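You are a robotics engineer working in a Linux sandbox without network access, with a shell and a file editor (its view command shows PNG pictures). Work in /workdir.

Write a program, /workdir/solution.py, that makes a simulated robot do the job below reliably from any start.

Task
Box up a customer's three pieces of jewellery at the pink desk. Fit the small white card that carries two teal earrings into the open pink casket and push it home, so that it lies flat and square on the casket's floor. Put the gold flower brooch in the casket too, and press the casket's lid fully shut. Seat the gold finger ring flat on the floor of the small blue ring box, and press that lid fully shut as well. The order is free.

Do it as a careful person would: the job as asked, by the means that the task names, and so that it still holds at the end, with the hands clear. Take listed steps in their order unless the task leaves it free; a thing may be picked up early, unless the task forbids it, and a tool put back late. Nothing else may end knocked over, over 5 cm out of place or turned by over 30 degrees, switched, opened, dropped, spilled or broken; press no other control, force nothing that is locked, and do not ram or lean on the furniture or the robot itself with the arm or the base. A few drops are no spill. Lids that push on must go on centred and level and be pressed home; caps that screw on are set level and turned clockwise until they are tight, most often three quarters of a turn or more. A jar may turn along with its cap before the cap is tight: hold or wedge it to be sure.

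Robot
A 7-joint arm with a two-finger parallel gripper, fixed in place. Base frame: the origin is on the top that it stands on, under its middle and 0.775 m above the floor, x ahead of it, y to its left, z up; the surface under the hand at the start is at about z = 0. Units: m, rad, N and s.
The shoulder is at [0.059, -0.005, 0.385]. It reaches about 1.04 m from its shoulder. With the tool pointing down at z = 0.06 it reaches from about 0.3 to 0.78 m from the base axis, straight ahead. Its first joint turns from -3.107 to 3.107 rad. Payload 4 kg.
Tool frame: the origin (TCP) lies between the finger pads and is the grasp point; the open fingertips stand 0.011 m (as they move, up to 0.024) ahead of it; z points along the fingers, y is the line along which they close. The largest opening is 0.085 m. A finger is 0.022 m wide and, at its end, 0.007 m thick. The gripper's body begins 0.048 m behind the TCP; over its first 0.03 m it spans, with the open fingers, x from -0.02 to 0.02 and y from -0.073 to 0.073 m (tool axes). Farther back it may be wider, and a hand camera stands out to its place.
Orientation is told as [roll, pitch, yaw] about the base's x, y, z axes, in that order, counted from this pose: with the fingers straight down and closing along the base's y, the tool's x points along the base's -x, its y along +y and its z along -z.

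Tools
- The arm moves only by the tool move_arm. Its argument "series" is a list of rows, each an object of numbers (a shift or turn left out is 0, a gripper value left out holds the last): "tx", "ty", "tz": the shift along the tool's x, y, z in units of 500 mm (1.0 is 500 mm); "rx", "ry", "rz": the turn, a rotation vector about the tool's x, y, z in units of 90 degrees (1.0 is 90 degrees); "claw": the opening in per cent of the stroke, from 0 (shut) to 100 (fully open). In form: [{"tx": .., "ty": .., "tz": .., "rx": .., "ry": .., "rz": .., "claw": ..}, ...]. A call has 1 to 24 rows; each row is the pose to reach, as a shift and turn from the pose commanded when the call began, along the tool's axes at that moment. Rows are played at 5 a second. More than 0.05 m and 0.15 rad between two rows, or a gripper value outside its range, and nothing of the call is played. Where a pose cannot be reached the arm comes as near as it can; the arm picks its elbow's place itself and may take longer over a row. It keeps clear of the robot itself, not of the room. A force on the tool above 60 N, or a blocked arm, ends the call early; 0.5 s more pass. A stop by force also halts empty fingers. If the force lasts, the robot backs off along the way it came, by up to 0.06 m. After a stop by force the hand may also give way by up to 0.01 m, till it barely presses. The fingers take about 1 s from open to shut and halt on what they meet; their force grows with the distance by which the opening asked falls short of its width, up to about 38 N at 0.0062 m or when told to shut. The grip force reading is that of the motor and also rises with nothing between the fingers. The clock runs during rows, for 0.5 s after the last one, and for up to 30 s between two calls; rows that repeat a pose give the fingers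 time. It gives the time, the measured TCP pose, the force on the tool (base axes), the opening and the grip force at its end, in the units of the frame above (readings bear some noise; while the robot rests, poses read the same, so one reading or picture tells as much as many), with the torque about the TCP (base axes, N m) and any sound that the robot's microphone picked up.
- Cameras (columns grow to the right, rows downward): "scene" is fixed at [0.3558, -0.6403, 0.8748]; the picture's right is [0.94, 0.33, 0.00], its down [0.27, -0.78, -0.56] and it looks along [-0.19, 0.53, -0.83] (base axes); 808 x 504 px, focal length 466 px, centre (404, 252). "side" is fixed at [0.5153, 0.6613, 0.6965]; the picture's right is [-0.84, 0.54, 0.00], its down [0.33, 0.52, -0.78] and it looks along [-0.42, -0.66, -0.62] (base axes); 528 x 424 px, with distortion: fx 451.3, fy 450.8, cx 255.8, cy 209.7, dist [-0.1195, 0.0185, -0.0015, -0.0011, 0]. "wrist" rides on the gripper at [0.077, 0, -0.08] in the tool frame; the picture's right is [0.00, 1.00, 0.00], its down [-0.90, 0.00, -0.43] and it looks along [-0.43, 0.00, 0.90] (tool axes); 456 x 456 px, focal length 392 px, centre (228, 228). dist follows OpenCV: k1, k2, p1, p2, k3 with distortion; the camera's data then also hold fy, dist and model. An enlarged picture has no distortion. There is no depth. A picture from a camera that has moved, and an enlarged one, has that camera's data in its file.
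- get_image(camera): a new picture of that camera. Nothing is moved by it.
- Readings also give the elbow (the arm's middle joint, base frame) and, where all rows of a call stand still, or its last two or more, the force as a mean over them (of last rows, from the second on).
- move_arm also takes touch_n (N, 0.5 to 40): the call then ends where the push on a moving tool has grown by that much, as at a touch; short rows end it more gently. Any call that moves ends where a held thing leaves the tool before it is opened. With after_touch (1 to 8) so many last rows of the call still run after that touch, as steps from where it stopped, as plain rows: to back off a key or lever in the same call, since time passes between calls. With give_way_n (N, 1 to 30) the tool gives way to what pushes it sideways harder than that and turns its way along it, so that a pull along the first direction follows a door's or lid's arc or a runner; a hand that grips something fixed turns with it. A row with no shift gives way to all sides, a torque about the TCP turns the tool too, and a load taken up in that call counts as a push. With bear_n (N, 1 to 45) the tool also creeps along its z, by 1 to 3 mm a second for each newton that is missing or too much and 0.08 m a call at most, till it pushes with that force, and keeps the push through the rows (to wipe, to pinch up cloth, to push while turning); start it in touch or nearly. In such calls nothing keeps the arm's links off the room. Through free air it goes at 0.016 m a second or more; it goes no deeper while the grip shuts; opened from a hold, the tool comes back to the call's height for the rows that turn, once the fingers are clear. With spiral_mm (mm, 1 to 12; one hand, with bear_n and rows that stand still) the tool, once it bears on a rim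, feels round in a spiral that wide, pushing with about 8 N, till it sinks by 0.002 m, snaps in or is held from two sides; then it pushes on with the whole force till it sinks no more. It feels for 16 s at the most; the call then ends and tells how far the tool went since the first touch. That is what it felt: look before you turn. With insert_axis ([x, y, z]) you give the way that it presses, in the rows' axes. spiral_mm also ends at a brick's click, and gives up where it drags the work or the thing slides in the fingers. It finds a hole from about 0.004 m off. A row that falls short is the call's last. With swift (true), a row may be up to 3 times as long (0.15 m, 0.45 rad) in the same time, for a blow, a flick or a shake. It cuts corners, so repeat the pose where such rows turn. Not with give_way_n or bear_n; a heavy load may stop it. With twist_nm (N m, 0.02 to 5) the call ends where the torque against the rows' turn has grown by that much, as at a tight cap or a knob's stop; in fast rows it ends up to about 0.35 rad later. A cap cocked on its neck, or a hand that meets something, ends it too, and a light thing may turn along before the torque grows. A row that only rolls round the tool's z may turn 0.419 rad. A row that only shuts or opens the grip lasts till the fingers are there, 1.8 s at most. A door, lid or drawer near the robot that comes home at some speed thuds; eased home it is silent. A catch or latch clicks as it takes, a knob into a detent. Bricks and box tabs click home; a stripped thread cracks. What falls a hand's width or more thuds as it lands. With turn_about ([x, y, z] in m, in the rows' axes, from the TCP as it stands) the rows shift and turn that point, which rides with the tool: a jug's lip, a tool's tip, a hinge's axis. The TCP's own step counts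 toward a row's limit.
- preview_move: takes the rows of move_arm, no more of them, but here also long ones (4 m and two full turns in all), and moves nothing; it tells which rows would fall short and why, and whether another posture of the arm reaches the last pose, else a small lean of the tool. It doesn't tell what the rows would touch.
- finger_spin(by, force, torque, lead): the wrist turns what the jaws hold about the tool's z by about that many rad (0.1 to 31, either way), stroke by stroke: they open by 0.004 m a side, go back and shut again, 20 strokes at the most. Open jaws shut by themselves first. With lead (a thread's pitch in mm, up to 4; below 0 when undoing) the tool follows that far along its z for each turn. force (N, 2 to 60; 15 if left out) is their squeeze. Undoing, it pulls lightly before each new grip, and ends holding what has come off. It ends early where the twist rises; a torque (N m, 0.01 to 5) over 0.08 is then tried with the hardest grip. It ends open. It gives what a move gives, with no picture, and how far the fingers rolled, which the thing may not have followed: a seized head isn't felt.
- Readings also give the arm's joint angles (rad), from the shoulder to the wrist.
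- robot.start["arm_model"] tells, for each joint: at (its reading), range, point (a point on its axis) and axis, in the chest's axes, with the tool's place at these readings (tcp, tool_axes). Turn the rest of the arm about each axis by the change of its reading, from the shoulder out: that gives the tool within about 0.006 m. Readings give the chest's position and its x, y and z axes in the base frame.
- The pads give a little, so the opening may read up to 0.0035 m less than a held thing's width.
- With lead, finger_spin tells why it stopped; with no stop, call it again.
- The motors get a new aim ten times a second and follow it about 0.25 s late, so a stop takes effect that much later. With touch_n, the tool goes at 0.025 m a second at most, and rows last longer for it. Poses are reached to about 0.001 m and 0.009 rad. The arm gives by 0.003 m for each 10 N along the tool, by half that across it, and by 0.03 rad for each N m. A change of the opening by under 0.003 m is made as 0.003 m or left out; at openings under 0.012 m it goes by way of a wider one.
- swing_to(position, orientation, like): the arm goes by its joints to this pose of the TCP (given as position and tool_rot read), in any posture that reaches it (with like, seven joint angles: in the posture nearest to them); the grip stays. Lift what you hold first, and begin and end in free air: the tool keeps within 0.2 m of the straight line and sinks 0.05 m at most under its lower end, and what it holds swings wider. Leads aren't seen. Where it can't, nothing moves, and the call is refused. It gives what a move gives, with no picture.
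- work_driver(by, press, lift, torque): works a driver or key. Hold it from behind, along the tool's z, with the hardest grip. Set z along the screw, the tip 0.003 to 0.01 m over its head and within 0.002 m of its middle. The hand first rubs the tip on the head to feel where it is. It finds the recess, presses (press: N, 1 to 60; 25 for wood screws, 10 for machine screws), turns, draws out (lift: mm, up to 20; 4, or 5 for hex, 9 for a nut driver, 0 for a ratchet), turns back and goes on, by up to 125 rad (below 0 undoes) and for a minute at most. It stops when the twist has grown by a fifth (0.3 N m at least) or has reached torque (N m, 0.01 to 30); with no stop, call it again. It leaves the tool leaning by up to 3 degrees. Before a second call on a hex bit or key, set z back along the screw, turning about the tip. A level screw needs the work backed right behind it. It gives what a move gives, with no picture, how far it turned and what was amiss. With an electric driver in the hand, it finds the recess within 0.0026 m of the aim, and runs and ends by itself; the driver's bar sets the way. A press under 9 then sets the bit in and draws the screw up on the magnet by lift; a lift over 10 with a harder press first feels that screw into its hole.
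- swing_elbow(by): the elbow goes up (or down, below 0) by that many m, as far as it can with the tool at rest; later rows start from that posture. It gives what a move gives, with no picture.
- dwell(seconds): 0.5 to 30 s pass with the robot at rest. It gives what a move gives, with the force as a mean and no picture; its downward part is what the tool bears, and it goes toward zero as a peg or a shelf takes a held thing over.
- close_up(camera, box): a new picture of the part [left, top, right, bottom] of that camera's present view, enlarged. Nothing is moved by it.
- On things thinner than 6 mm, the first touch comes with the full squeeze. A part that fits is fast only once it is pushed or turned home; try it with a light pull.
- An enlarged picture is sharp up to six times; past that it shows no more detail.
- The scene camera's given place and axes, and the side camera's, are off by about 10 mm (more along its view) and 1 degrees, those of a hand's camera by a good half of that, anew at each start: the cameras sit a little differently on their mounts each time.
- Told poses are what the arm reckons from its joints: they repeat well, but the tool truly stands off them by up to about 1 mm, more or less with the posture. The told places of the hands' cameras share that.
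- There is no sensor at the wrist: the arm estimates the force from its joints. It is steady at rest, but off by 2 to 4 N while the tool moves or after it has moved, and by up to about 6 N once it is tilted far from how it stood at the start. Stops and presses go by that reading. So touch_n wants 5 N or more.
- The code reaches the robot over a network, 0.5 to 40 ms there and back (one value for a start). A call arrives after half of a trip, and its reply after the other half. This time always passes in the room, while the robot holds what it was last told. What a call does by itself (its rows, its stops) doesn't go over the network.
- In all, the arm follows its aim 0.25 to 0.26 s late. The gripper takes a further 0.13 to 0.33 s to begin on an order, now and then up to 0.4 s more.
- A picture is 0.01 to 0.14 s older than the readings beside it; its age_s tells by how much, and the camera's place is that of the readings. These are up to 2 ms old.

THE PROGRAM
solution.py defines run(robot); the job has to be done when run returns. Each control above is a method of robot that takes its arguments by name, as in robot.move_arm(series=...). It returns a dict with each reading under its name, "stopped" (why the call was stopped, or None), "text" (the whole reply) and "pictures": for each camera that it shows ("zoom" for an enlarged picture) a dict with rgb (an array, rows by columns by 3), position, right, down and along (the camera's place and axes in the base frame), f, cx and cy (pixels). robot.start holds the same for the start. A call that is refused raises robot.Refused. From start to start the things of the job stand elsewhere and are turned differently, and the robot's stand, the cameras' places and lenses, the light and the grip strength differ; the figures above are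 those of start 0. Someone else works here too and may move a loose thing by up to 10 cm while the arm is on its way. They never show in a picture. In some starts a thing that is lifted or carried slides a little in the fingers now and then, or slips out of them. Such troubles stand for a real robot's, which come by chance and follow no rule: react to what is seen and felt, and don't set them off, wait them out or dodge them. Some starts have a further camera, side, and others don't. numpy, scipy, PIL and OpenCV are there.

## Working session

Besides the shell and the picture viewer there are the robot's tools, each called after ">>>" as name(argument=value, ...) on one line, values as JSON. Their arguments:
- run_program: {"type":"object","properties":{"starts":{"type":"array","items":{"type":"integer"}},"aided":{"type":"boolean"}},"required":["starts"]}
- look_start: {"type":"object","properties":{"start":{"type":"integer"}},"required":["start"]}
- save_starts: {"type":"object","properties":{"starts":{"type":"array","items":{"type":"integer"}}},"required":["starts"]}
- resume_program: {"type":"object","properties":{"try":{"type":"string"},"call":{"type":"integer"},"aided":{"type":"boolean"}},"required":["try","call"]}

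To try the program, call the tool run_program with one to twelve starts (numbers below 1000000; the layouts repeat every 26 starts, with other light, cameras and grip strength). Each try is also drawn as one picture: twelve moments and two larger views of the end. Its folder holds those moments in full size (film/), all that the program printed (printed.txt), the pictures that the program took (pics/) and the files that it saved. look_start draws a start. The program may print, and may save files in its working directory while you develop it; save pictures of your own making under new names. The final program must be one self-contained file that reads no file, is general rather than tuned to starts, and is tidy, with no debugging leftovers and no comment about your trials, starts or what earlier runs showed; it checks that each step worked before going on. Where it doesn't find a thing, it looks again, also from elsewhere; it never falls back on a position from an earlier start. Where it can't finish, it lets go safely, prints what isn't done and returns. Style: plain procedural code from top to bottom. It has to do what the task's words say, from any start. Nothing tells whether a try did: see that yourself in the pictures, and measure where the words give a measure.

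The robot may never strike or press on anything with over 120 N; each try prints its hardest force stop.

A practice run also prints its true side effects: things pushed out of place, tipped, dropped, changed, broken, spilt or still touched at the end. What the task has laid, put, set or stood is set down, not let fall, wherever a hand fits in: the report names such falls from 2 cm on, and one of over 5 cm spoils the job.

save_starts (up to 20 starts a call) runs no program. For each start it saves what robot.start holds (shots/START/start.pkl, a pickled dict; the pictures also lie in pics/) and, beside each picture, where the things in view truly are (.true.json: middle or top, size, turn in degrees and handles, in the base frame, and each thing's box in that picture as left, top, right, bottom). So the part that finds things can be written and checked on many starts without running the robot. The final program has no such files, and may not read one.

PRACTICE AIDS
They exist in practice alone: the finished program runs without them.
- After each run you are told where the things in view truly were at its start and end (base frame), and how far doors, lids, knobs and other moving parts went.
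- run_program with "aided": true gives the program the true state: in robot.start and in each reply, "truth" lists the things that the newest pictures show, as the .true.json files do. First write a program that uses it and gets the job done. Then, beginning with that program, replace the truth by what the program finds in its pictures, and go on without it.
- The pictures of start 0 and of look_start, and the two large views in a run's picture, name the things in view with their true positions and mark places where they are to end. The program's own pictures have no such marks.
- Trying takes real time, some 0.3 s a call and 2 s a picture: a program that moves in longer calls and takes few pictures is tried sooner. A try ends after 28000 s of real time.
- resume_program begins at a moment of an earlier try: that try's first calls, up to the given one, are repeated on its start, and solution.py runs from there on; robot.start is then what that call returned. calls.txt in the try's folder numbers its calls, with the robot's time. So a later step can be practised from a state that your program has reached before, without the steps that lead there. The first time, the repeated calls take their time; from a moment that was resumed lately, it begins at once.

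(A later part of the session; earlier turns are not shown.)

```bash
cd /workdir; cat src/f_job.py
```

```text
# ----------------------------------------------------------------------------------- the job

def grasps(job, name):
    """Ways of taking a piece: the tools, the TCPs as the fingers close, and the angles."""
    piece = PIECES[name]
    base, pose = job.last_seen[name]
    headings = np.radians(np.arange(0, 360, 10)) if piece.round else pose[2] + np.array([0, np.pi])
    angles = lattice(headings, PITCHES, [0] if piece.round else np.radians([-5, -2.5, 0, 2.5, 5]))
    tools = attitude(*angles.T)
    pinch = np.zeros((len(tools), 3))
    pinch[:, 0] = -0.007 * np.clip(angles[:, 1] / 0.3, -1, 1)
    pinch[:, 2] = fingertip(piece.grip) - 0.003
    tcps = placed(np.array([[piece.hold, 0, 0]]), pose) - np.einsum('nij,nj->ni', tools, pinch)
    tcps[:, 2] = base + piece.gap + lowest(tools, piece.grip)
    return tools, tcps, angles


def hold_of(job, name, tcp, heading, pitch):
    """How a piece sits in the fingers when they take it at this pose."""
    base, pose = job.last_seen[name]
    offset = (np.r_[pose[:2], base] - tcp) @ turn('z', heading) * [1, 0, 1]
    turned = 0.0 if PIECES[name].round else wrap(pose[2] - heading)
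    return Record(name=name, offset=offset, pitch=pitch, turned=turned)


def far_end(job):
    """The sign of the casket's y at the end that is farther from the arm."""
    pose = job.poses['casket']
    return np.sign((pose[:2] - ARM_AXIS) @ turn('z', pose[2])[:2, 1]) or 1.0


def placings(job, held):
    """Ways of lowering the piece in the fingers onto the floor of its box."""
    piece = PIECES[held.name]
    box, pose = BOXES[piece.box], job.poses[piece.box]
    if held.name == 'card':
        headings, shifts = np.array([0, np.pi]) - wrap(2 * held.turned) / 2, [CARD_SHIFT]
    elif held.name == 'brooch':
        headings, shifts = np.radians(np.arange(0, 360, 10)), [-0.008, -0.002, 0.004]
    else:
        headings, shifts = np.radians(np.arange(0, 360, 45)), [0.0]
    heading, roll, shift = lattice(pose[2] + headings, np.radians([-2.5, 0, 2.5]), shifts).T
    tools = attitude(heading, held.pitch, roll)
    spots = np.c_[0 * shift, shift * (far_end(job) if piece.box == 'casket' else 0), 0 * shift + box.floor]
    offset = held.offset * [piece.box == 'casket', 1, 1]
    tcps = placed(spots, pose) - tools @ (offset @ attitude(0, held.pitch, 0))
    costs = 100 * roll ** 2 + 0.3 * (1 + np.cos(heading - pose[2]))
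    return tools, np.stack([tcps + HOVER * UP, tcps], 1), costs


def pick(job, name):
    """Take a piece from where it lies, in a way that also lets it be laid into its box."""
    piece = PIECES[name]
    base = job.last_seen[name][0]
    opening = piece.grip + 0.007 if base else piece.opening
    tools, tcps, angles = grasps(job, name)
    later = {}
    for pitch in PITCHES:
        k = np.argmin(abs(angles[:, 1] - pitch) + abs(angles[:, 2]))
        held = hold_of(job, name, tcps[k], *angles[k, :2])
        later[pitch] = choose(job, *placings(job, held), hand_shape(piece.grip + RELEASE, held))[0]

    def options():
        tools, tcps, angles = grasps(job, name)
        hovers = tcps - HOVER * tools[:, :, 2]
        rim = circle(max(piece.half), job.last_seen[name][0] + 0.004, 8) + [*job.poses[name][:2], 0]
        unseen = hidden(rim, (hovers + tools @ LENS)[:, None], solids(job)).mean(1)
        costs = 3 * angles[:, 1] ** 2 + 150 * angles[:, 2] ** 2 + 3 * unseen + [later[p] for p in angles[:, 1]]
        return tools, np.stack([hovers, tcps], 1), costs

    (hover, tcp), tool = line_up(job, options, opening, lambda: refresh_piece(job, name))
    reach = lowest(tool, piece.grip) - lowest(tool, job.opening) + piece.gap - 0.001 * (name == 'card')
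    contact = tcp - reach * UP
    if not feel(job, contact - 0.008 * tool[:, 2], tool, 0.005, 8):
        straight(job, contact - 0.004 * UP, tool, 0.001, touch_n=6)
    if job.tcp[2] > contact[2] + 0.003:
        raise Trouble(f'the fingers met something over the {name}')
    tcp[2] = np.clip(job.tcp[2], contact[2] - 0.0015, contact[2] + 0.001) + reach
    straight(job, tcp, tool)
    set_fingers(job, 0.0)
    if abs(job.opening - piece.grip) > 0.14 * piece.grip:
        width = job.opening
        set_fingers(job, opening)
        raise Trouble(f'the fingers closed to {1000 * width:.0f} mm, which is not the {name}')
    heading = np.arctan2(tool[1, 1], tool[0, 1]) + np.pi / 2
    job.held = hold_of(job, name, job.tcp, heading, np.arctan2(tool[2, 0], -tool[2, 2]))
    job.taken_at = job.tcp, job.tool
    del job.poses[name]
    job.veiled.discard(name)
    if straight(job, hover, tool, 0.01):
        raise Trouble(f'the {name} could not be lifted')


def let_go(job):
    """Open the fingers just enough to leave the piece where it stands, and rise from it."""
    job.last_seen[job.held.name] = (max(held_pose(job)[0], 0.0), held_pose(job)[1])
    job.held = None
    set_fingers(job, job.opening + RELEASE)
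    straight(job, job.tcp + HOVER * UP, job.tool, 0.008)


def place(job, name):
    """Lower the piece in the fingers onto the floor of its box, push it home and let go."""
    piece = PIECES[name]
    box = BOXES[piece.box]

    def look():
        if name == 'card':
            refresh_held_card(job)
        refresh_box(job, piece.box)

    (_, tcp), tool = line_up(job, lambda: placings(job, job.held), job.opening + RELEASE, look)
    if not feel(job, tcp + 0.006 * UP, tool, 0.004, 7):
        straight(job, tcp - 0.005 * UP, tool, 0.001, touch_n=6)
    if job.tcp[2] > tcp[2] + 0.0065:
        raise Trouble(f'the {name} did not reach the floor of the {piece.box}')
    if piece.push:
        straight(job, job.tcp - 0.012 * UP, tool, 0.001, touch_n=piece.push)
    let_go(job)
    job.last_seen[name] = box.floor, job.last_seen[name][1]


def lies_well(job, name):
    """Look whether a piece lies on the floor of its box, the card square to the casket's walls."""
    piece = PIECES[name]
    refresh_piece(job, name)
    base, pose = job.last_seen[name]
    if base != BOXES[piece.box].floor:
        return False
    refresh_box(job, piece.box)
    askew = abs(wrap(2 * (pose[2] - job.poses[piece.box][2]))) / 2
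    return inside(job, piece.box, pose, min(piece.half) - 0.004) and (piece.round or askew < np.radians(3))


def nudge_brooch(job):
    """Slide the brooch to the near end of the casket with the shut fingers, to make room for the card."""
    box, radius = BOXES['casket'], PIECES['brooch'].half[0]
    goal = WALL + radius + 0.001 - box.half[1]

    def brooch_at():
        pose = job.poses['casket']
        return (job.poses['brooch'][:2] - pose[:2]) @ turn('z', pose[2])[:2, :2] * [1, far_end(job)]

    def options():
        pose, (x, y) = job.poses['casket'], brooch_at()
        heading, pitch, roll = lattice(pose[2] + np.radians([0, 90, 180, 270]), *[np.radians(np.arange(-15, 16, 5))] * 2).T
        tools = attitude(heading, pitch, roll)
        stand_off = radius + np.where(abs(np.sin(heading - pose[2])) > 0.5, PAD_HALF, PUSH_FACE)
        ends = [placed(np.c_[x + 0 * stand_off, far_end(job) * (along + stand_off), 0 * stand_off], pose)
                for along in (y + 0.006, goal)]
        first, last = (end - fingertip(0) * tools[:, :, 2] * [1, 1, 0]
                       + np.outer(box.floor + 0.002 + lowest(tools, 0), UP) for end in ends)
        costs = 3 * (pitch ** 2 + roll ** 2) + 0.3 * (1 + np.cos(heading - pose[2]))
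        return tools, np.stack([first + HOVER * UP, first, last, last + HOVER * UP], 1), costs

    for _ in range(3):
        if brooch_at()[1] < goal + 0.006:
            return
        route, tool = line_up(job, options, 0.0, lambda: (refresh_piece(job, 'brooch'), refresh_box(job, 'casket')))
        if not feel(job, route[1], tool, 0.004, 7):
            straight(job, route[2], tool, 0.003, touch_n=8)
        straight(job, job.tcp + 0.002 * (route[1] - route[2]) / np.linalg.norm(route[1] - route[2]), tool)
        straight(job, job.tcp + HOVER * UP, tool, 0.01)
        job.last_seen['brooch'] = box.floor, np.r_[placed(np.array([[brooch_at()[0], far_end(job) * goal, 0]]), job.poses['casket'])[0, :2], 0]
        if not lies_well(job, 'brooch'):
            raise Trouble('the brooch is not in the casket')
    raise Trouble('the brooch would not slide aside')


def pack(job, name):
    """Put a piece into its box, unless it is there already, and check that it lies well."""
    piece = PIECES[name]
    if piece.box not in job.poses:
        find(job, piece.box)
    if not job.held:
        if name not in job.poses:
            find(job, name)
        if not (job.last_seen[name][0] and lies_well(job, name)):
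            pick(job, name)
    if job.held:
        place(job, name)
        if not lies_well(job, name):
            raise Trouble(f'the {name} does not lie well in the {piece.box}')
    if name == 'brooch':
        nudge_brooch(job)


def shut(job, name):
    """Swing a lid over with the shut fingers, press it home and check its height."""
    box = BOXES[name]
    if name not in job.poses:
        find(job, name)

    def options():
        pose = job.poses[name]
        heading, pitch, roll = lattice(pose[2] + np.radians([0, 90, 150, 165, 180, 195, 210, 270]),
                                       *[np.radians(np.arange(-15, 16, 5))] * 2).T
        tools = attitude(heading, pitch, roll)
        hinge, lid_axes = lid_frame(box, np.linspace(LID_OPEN, 0.15, 9))
        arc = hinge + lid_axes @ [-1.5 * box.half[0], 0, box.lid]
        behind = arc[0] + [0.015, 0, 0]
        way = placed(np.vstack([behind + [0, 0, HOVER], behind, arc]), pose)
        backward = turn('z', pose[2])[:, 0]
        front = abs(backward @ tools)[:, :2] @ [PAD_HALF, PAD_THICK]
        offsets = np.outer(front, backward) - fingertip(0) * tools[:, :, 2] * [1, 1, 0] + np.outer(lowest(tools, 0), UP)
        costs = 5 * (pitch ** 2 + roll ** 2) + 0.5 * (1 + np.cos(heading - pose[2])) + 3 * ramp(backward @ tools[:, :, 2].T, 0, 0.3)
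        return tools, way + offsets[:, None], costs

    route, tool = line_up(job, options, 0.0, lambda: refresh_box(job, name), without=name)
    if feel(job, route[1], tool, 0.005, 7):
        raise Trouble(f'the fingers met something behind the lid of the {name}')
    arc = np.vstack([np.linspace(a, b, 4)[1:] for a, b in zip(route[1:], route[2:])])
    for tcps in (arc[:12], arc[12:]):
        play(job, tcps, np.array([tool] * len(tcps)), touch_n=12)
    home = box.rim + 0.001 + box.lid + lowest(tool, 0)
    pressed = straight(job, np.r_[route[-1, :2], home - 0.008], tool, 0.001, touch_n=LID_PUSH)
    off = job.tcp[2] - home
    straight(job, job.tcp + HOVER * UP, tool, 0.01)
    if not pressed or abs(off) > 0.002:
        raise Trouble(f'the lid of the {name} is not shut')
    job.lids[name] = 0.0


def back_off(job):
    """After trouble, draw the hand up out of whatever it is near."""
    if job.tcp[2] < 0.12:
        straight(job, job.tcp + 0.02 * UP, job.tool, 0.005, touch_n=15)
        straight(job, job.tcp - 0.05 * job.tool[:, 2], job.tool, 0.01, touch_n=15)


def put_back(job):
    """Set the piece in the fingers down where it was taken from."""
    tcp, tool = job.taken_at
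    travel(job, tcp + HOVER * UP, tool)
    feel(job, tcp - 0.003 * UP, tool, 0.003)
    let_go(job)


def attempt(job, step, *names, tries=5):
    """Carry out a step, afresh and in another way after each trouble; tells whether it was done."""
    job.tried = []
    for _ in range(tries):
        job.chosen = None
        job.veiled.clear()
        try:
            step(job, *names)
            return True
        except Trouble as trouble:
            print(f'{step.__name__}: {trouble}')
            if job.chosen is not None:
                job.tried.append(job.chosen)
        try:
            back_off(job)
        except Trouble as trouble:
            print(f'{step.__name__}: {trouble}')
    return False


def withdraw(job):
    start = posture(job.tcp, job.tool)
    start[2] = max(start[2], 0.28)
    travel(job, *(values[0] for values in tool_poses(start[None])))


def run(robot):
    job = Record(robot=robot, fix=np.zeros(6), views=[], poses={}, last_seen={}, held=None, looked_from=[], veiled=set(),
                 lids={name: LID_OPEN for name in BOXES}, heights=[])
    note(job, robot.start)
    recarve(job)
    if not attempt(job, survey, tries=2):
        print('Not done: the desk could not be surveyed, so nothing was packed.')
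        return
    for name in BOXES:
        attempt(job, find, name, tries=1)
    recarve(job)
    for name in PIECES:
        attempt(job, find, name, tries=1)
    undone = []
    for box in BOXES:
        missing = []
        for name in (name for name in PIECES if PIECES[name].box == box):
            if not attempt(job, pack, name):
                missing.append(f'the {name} is not packed')
                if job.held:
                    attempt(job, put_back, tries=2)
        if missing or not attempt(job, shut, box, tries=3):
            undone += missing + [f'the {box} is not shut']
    attempt(job, withdraw, tries=2)
    print('Not done: ' + '; '.join(undone) + '.' if undone else 'All three pieces are packed and both lids are shut.')
```

```bash
cd /workdir; grep -v '     move\|     dwel' runs/009_start10/log.txt | head -120 | cut -c1-260
```

```text
  0   0.0 >> survey
 22  26.8   fix [-0.0043  0.0022  0.0072  0.0104  0.0003 -0.0134]
 22  26.8 >> find ring box
 22  26.8   choose 0.00 own 0.00 crowd [0.] head 270 pitch 15 roll -0 r 0.347 az -10 tw -80
 26  33.1   scan ring box score 1.28 [ 0.4018 -0.1905  5.4978] err [-1.2  0.5  0. ] z0.012
 26  33.1   edges ring box crisp 0.81 moved [ 0.2 -0.7  0.5] err [-1.  -0.2  0.5] z0.012
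 26  33.1 >> find casket
 26  33.1   choose 0.01 own 0.00 crowd [0.] head 255 pitch 15 roll -0 r 0.257 az 5 tw -110
 29  36.8   scan casket score 1.51 [ 0.2818 -0.0975  0.7854] err [-1.2  1.5  0. ] z0.024
 29  36.8   edges casket crisp 0.78 moved [-0.  -0.6  0.3] err [-1.3  0.9  0.3] z0.024
 29  36.8 >> find ring
 29  36.8   choose 0.00 own 0.00 crowd [0.] head 255 pitch 15 roll -0 r 0.257 az -23 tw -82
 32  39.3   scan ring score 2.02 [ 0.2619 -0.2259  0.    ] err [ -1.1   0.1 168. ] z0.003
 32  39.3 >> find brooch
 32  39.3   choose 0.05 own 0.00 crowd [0.] head -45 pitch 15 roll -0 r 0.310 az 62 tw -107
 36  43.6   scan brooch score 0.87 [0.2925 0.1804 0.    ] err [  -1.5   -0.6 -134. ] z0.005
 36  43.6 >> find card
 36  43.6   choose 0.03 own 0.00 crowd [0.] head -15 pitch 15 roll -0 r 0.261 az -61 tw 46
 40  51.7   scan card score 1.07 [ 0.3173 -0.2639  4.1015] err [ 1.3 -1.9  0. ] z0.005
 40  51.7   edges card crisp 0.91 moved [-1.  -0.3  0.1] err [ 0.2 -2.2  0.1] z0.005
 40  51.7 >> pick ring
 40  51.7   choose 2.03 own 2.02 crowd [0. 0.] head -20 pitch 10 roll -0 r 0.257 az -54 tw 34
 44  56.5   scan ring score 1.99 [ 0.2635 -0.2267  0.    ] err [  0.5  -0.7 168. ] z0.003
 50  66.9 >> place ring
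 50  66.9   choose 4.49 own 0.60 crowd [0.   0.65] head -45 pitch 10 roll -0 r 0.340 az -27 tw -18
 54  72.3   edges ring box crisp 0.85 moved [-1.  -2.6 -0.2] err [-2.  -2.8  0.3] z0.012
 62  86.0 >> lies_well ring
 63  86.0   scan ring score 1.85 [ 0.3991 -0.1954  0.    ] err [   0.1   -0.4 -166. ] z0.015
 64  86.0   edges ring box crisp 0.85 moved [-2.4 -2.4 -0.3] err [-2.3 -3.2  0.1] z0.012
 64  86.0 >> shut ring box
 64  86.0   choose 5.08 own 2.47 crowd [0.38 0.38 0.   0.   0.   0.   0.   0.   0.   0.   0.  ] head 106 pitch -5 roll -15 r 0.317 az -38 tw 143
 69  96.3   edges ring box crisp 0.76 moved [1.  2.  0.8] err [-1.3 -1.1  0.8] z0.012
 75 111.7 PRINT shut: the lid of the ring box is not shut
 75 111.7 >> back_off
 75 111.7 >> shut ring box
 75 111.7   choose 3.92 own 2.47 crowd [0.04 0.04 0.   0.   0.   0.   0.   0.   0.   0.   0.01] head 107 pitch -5 roll -15 r 0.317 az -38 tw 144
 79 115.5   edges ring box crisp 0.55 moved [ 1.3 -8.  -0.5] err [ 0.  -9.2  0.3] z0.012
 79 115.5 >> find ring box
 79 115.5   choose 0.04 own 0.00 crowd [0.] head 60 pitch 15 roll -0 r 0.413 az -49 tw 109
 83 118.8   scan ring box score 0.12 [ 0.3957 -0.1831  5.4105] err [-5.3  9.9 -5. ] z0.012
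 83 118.8   choose 0.41 own 0.39 crowd [0.] head 61 pitch 5 roll 12 r 0.507 az -34 tw 94
 86 121.5   scan ring box score 0.61 [ 0.3993 -0.1929  5.7596] err [-1.7  0.1 15. ] z0.012
 86 121.5   choose 0.14 own 0.12 crowd [0.] head 75 pitch 7 roll -0 r 0.394 az -28 tw 103
 88 123.7   choose 0.15 own 0.12 crowd [0.] head 45 pitch 17 roll -0 r 0.460 az -56 tw 101
 91 126.3   choose 0.00 own 0.00 crowd [0.] head 45 pitch 17 roll -0 r 0.268 az -63 tw 108
 93 128.2   choose 0.01 own 0.00 crowd [0.] head 30 pitch 17 roll -0 r 0.364 az -74 tw 104
 95 130.6   choose 0.13 own 0.12 crowd [0.] head 30 pitch 7 roll -0 r 0.487 az -20 tw 50
 97 134.7   choose 0.20 own 0.19 crowd [0.] head 27 pitch 15 roll -12 r 0.451 az -3 tw 31
103 140.7   scan ring box score 0.09 [ 0.6606 -0.0717  6.1959] err [259.6 121.3  40. ] z0.012
103 140.7   choose 0.22 own 0.13 crowd [0.] head -75 pitch 5 roll -0 r 0.553 az -12 tw -63
107 145.4   scan ring box score 0.04 [ 0.6166 -0.1336  4.2761] err [215.6  59.4 -70. ] z0.012
107 145.4   choose 0.27 own 0.19 crowd [0.] head 18 pitch 15 roll 12 r 0.596 az -21 tw 37
112 150.4   scan ring box score 0.04 [ 0.7246 -0.0597  0.1745] err [323.6 133.3  55. ] z0.012
112 150.4   choose 0.85 own 0.78 crowd [0.] head -54 pitch 28 roll 11 r 0.322 az -26 tw -31
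116 155.6   choose 0.13 own 0.12 crowd [0.] head -60 pitch 27 roll -0 r 0.316 az 39 tw -99
119 159.5   choose 0.13 own 0.12 crowd [0.] head -45 pitch 27 roll -0 r 0.324 az -53 tw 8
123 166.6   choose 0.10 own 0.00 crowd [0.] head 270 pitch 17 roll -0 r 0.262 az 33 tw -123
127 172.3   choose 0.12 own 0.11 crowd [0.] head -75 pitch 17 roll -0 r 0.483 az 16 tw -91
129 174.7   choose 0.00 own 0.00 crowd [0.] head -75 pitch 17 roll -0 r 0.338 az -57 tw -18
133 180.1   choose 0.24 own 0.18 crowd [0.] head 221 pitch 18 roll -11 r 0.285 az -25 tw -111
135 183.1   choose 0.01 own 0.00 crowd [0.] head 225 pitch 17 roll -0 r 0.255 az -45 tw -90
137 184.8   choose 0.39 own 0.18 crowd [0.] head 221 pitch 18 roll -11 r 0.258 az 4 tw -141
140 188.1   choose 0.16 own 0.05 crowd [0.] head 120 pitch 17 roll -0 r 0.431 az 2 tw 118
143 197.2   choose 0.02 own 0.00 crowd [0.] head 120 pitch 17 roll -0 r 0.291 az 3 tw 117
145 198.7   choose 0.04 own 0.00 crowd [0.] head 75 pitch 17 roll -0 r 0.463 az 0 tw 75
147 200.8   choose 0.26 own 0.18 crowd [0.] head 161 pitch 18 roll -11 r 0.288 az -81 tw -116
150 210.3   choose 0.21 own 0.18 crowd [0.] head 139 pitch 18 roll 11 r 0.285 az 25 tw 111
154 221.8   choose 3.53 own 3.29 crowd [0.] head 114 pitch 28 roll -11 r 0.256 az -100 tw -143
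159 235.5   choose 0.06 own 0.00 crowd [0.] head 45 pitch 17 roll -0 r 0.316 az 35 tw 10
164 247.7   choose 0.03 own 0.00 crowd [0.] head 15 pitch 17 roll -0 r 0.257 az 71 tw -56
166 252.4   choose 3.34 own 3.18 crowd [0.] head 184 pitch 18 roll 11 r 0.265 az 73 tw 109
171 260.6   choose 0.03 own 0.00 crowd [0.] head 150 pitch 17 roll -0 r 0.291 az 46 tw 104
173 262.6   choose 0.20 own 0.18 crowd [0.] head 131 pitch 18 roll -11 r 0.255 az -136 tw -91
177 275.6   choose 0.01 own 0.00 crowd [0.] head 135 pitch 17 roll -0 r 0.453 az 45 tw 90
183 290.1 PRINT shut: the ring box was not found
183 290.1 >> back_off
183 290.1 >> shut ring box
183 290.1 >> find ring box
183 290.1   choose 0.07 own 0.00 crowd [0.] head 60 pitch 15 roll -0 r 0.413 az -49 tw 109
188 297.2   scan ring box score 0.12 [ 0.3947 -0.1841  5.4105] err [-6.3  8.9 -5. ] z0.012
188 297.2   choose 0.41 own 0.39 crowd [0.] head 61 pitch 5 roll 12 r 0.507 az -34 tw 94
191 298.7   scan ring box score 0.61 [ 0.3983 -0.1929  5.7596] err [-2.7  0.1 15. ] z0.012
191 298.7   choose 0.14 own 0.12 crowd [0.] head 60 pitch 25 roll -0 r 0.566 az -26 tw 86
196 304.1   scan ring box score 0.05 [ 0.6656 -0.0337  0.1745] err [264.6 159.3  55. ] z0.012
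196 304.1   choose 0.20 own 0.19 crowd [0.] head 48 pitch 15 roll 12 r 0.686 az -20 tw 67
199 305.8   scan ring box score 0.04 [ 0.6946 -0.0827  2.8798] err [ 293.6  110.3 -150. ] z0.012
199 305.8   choose 0.22 own 0.12 crowd [0.] head -60 pitch 5 roll -0 r 0.544 az -13 tw -47
202 310.0   scan ring box score 0.04 [ 0.6046 -0.1376  4.2761] err [203.6  55.4 -70. ] z0.012
202 310.0   choose 0.14 own 0.12 crowd [0.] head -60 pitch 27 roll -0 r 0.252 az 14 tw -74
205 313.4   choose 0.13 own 0.12 crowd [0.] head -60 pitch 17 roll -0 r 0.329 az -29 tw -31
207 315.7   choose 0.04 own 0.00 crowd [0.] head 255 pitch 17 roll -0 r 0.257 az -1 tw -104
209 317.9   choose 0.00 own 0.00 crowd [0.] head 255 pitch 17 roll -0 r 0.294 az -29 tw -76
211 319.7   choose 0.15 own 0.12 crowd [0.] head -75 pitch 27 roll -0 r 0.448 az 11 tw -86
214 323.1   choose 0.78 own 0.74 crowd [0.] head -36 pitch 28 roll -11 r 0.368 az -11 tw -22
218 327.5   choose 0.06 own 0.05 crowd [0.] head -30 pitch 17 roll -0 r 0.248 az 17 tw -47
221 330.5   choose 0.13 own 0.12 crowd [0.] head -30 pitch 27 roll -0 r 0.344 az -62 tw 32
224 334.9   choose 0.11 own 0.00 crowd [0.] head 270 pitch 17 roll -0 r 0.262 az 33 tw -123
228 341.1   choose 0.14 own 0.12 crowd [0.] head -75 pitch 27 roll -0 r 0.493 az 27 tw -102
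232 345.3   choose 0.06 own 0.05 crowd [0.] head -75 pitch 17 roll -0 r 0.338 az -57 tw -18
236 351.2   choose 0.24 own 0.18 crowd [0.] head 221 pitch 18 roll -11 r 0.285 az -25 tw -111
238 354.3   choose 0.01 own 0.00 crowd [0.] head 225 pitch 17 roll -0 r 0.255 az -45 tw -90
240 356.1   choose 0.39 own 0.18 crowd [0.] head 221 pitch 18 roll -11 r 0.258 az 4 tw -141
242 358.6   choose 0.11 own 0.00 crowd [0.] head 120 pitch 17 roll -0 r 0.431 az 2 tw 118
245 367.8   choose 0.01 own 0.00 crowd [0.] head 120 pitch 17 roll -0 r 0.291 az 3 tw 117
247 369.4   choose 0.18 own 0.14 crowd [0.] head 75 pitch 17 roll -0 r 0.463 az 0 tw 75
249 371.6   choose 0.26 own 0.18 crowd [0.] head 161 pitch 18 roll -11 r 0.288 az -81 tw -116
252 381.0   choose 0.21 own 0.18 crowd [0.] head 139 pitch 18 roll 11 r 0.285 az 25 tw 111
256 392.6   choose 3.53 own 3.29 crowd [0.] head 114 pitch 28 roll -11 r 0.256 az -100 tw -143
261 406.4   choose 0.06 own 0.00 crowd [0.] head 45 pitch 17 roll -0 r 0.316 az 35 tw 10
266 418.5   choose 0.03 own 0.00 crowd [0.] head 15 pitch 17 roll -0 r 0.257 az 71 tw -56
268 423.4   choose 3.34 own 3.18 crowd [0.] head 184 pitch 18 roll 11 r 0.265 az 73 tw 109
273 431.3   choose 0.03 own 0.00 crowd [0.] head 150 pitch 17 roll -0 r 0.291 az 46 tw 104
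275 434.0   choose 0.20 own 0.18 crowd [0.] head 131 pitch 18 roll -11 r 0.255 az -136 tw -91
279 447.1   choose 0.01 own 0.00 crowd [0.] head 135 pitch 17 roll -0 r 0.453 az 45 tw 90
285 462.6 PRINT shut: the ring box was not found
285 462.6 >> back_off
285 462.6 >> pick brooch
285 462.6   choose 0.15 own 0.14 crowd [0. 0.] head 140 pitch 5 roll -0 r 0.301 az 33 tw 107
289 469.2   scan brooch score 0.94 [0.2949 0.1816 0.    ] err [   0.9    0.6 -134. ] z0.005
295 480.6 >> place brooch
```

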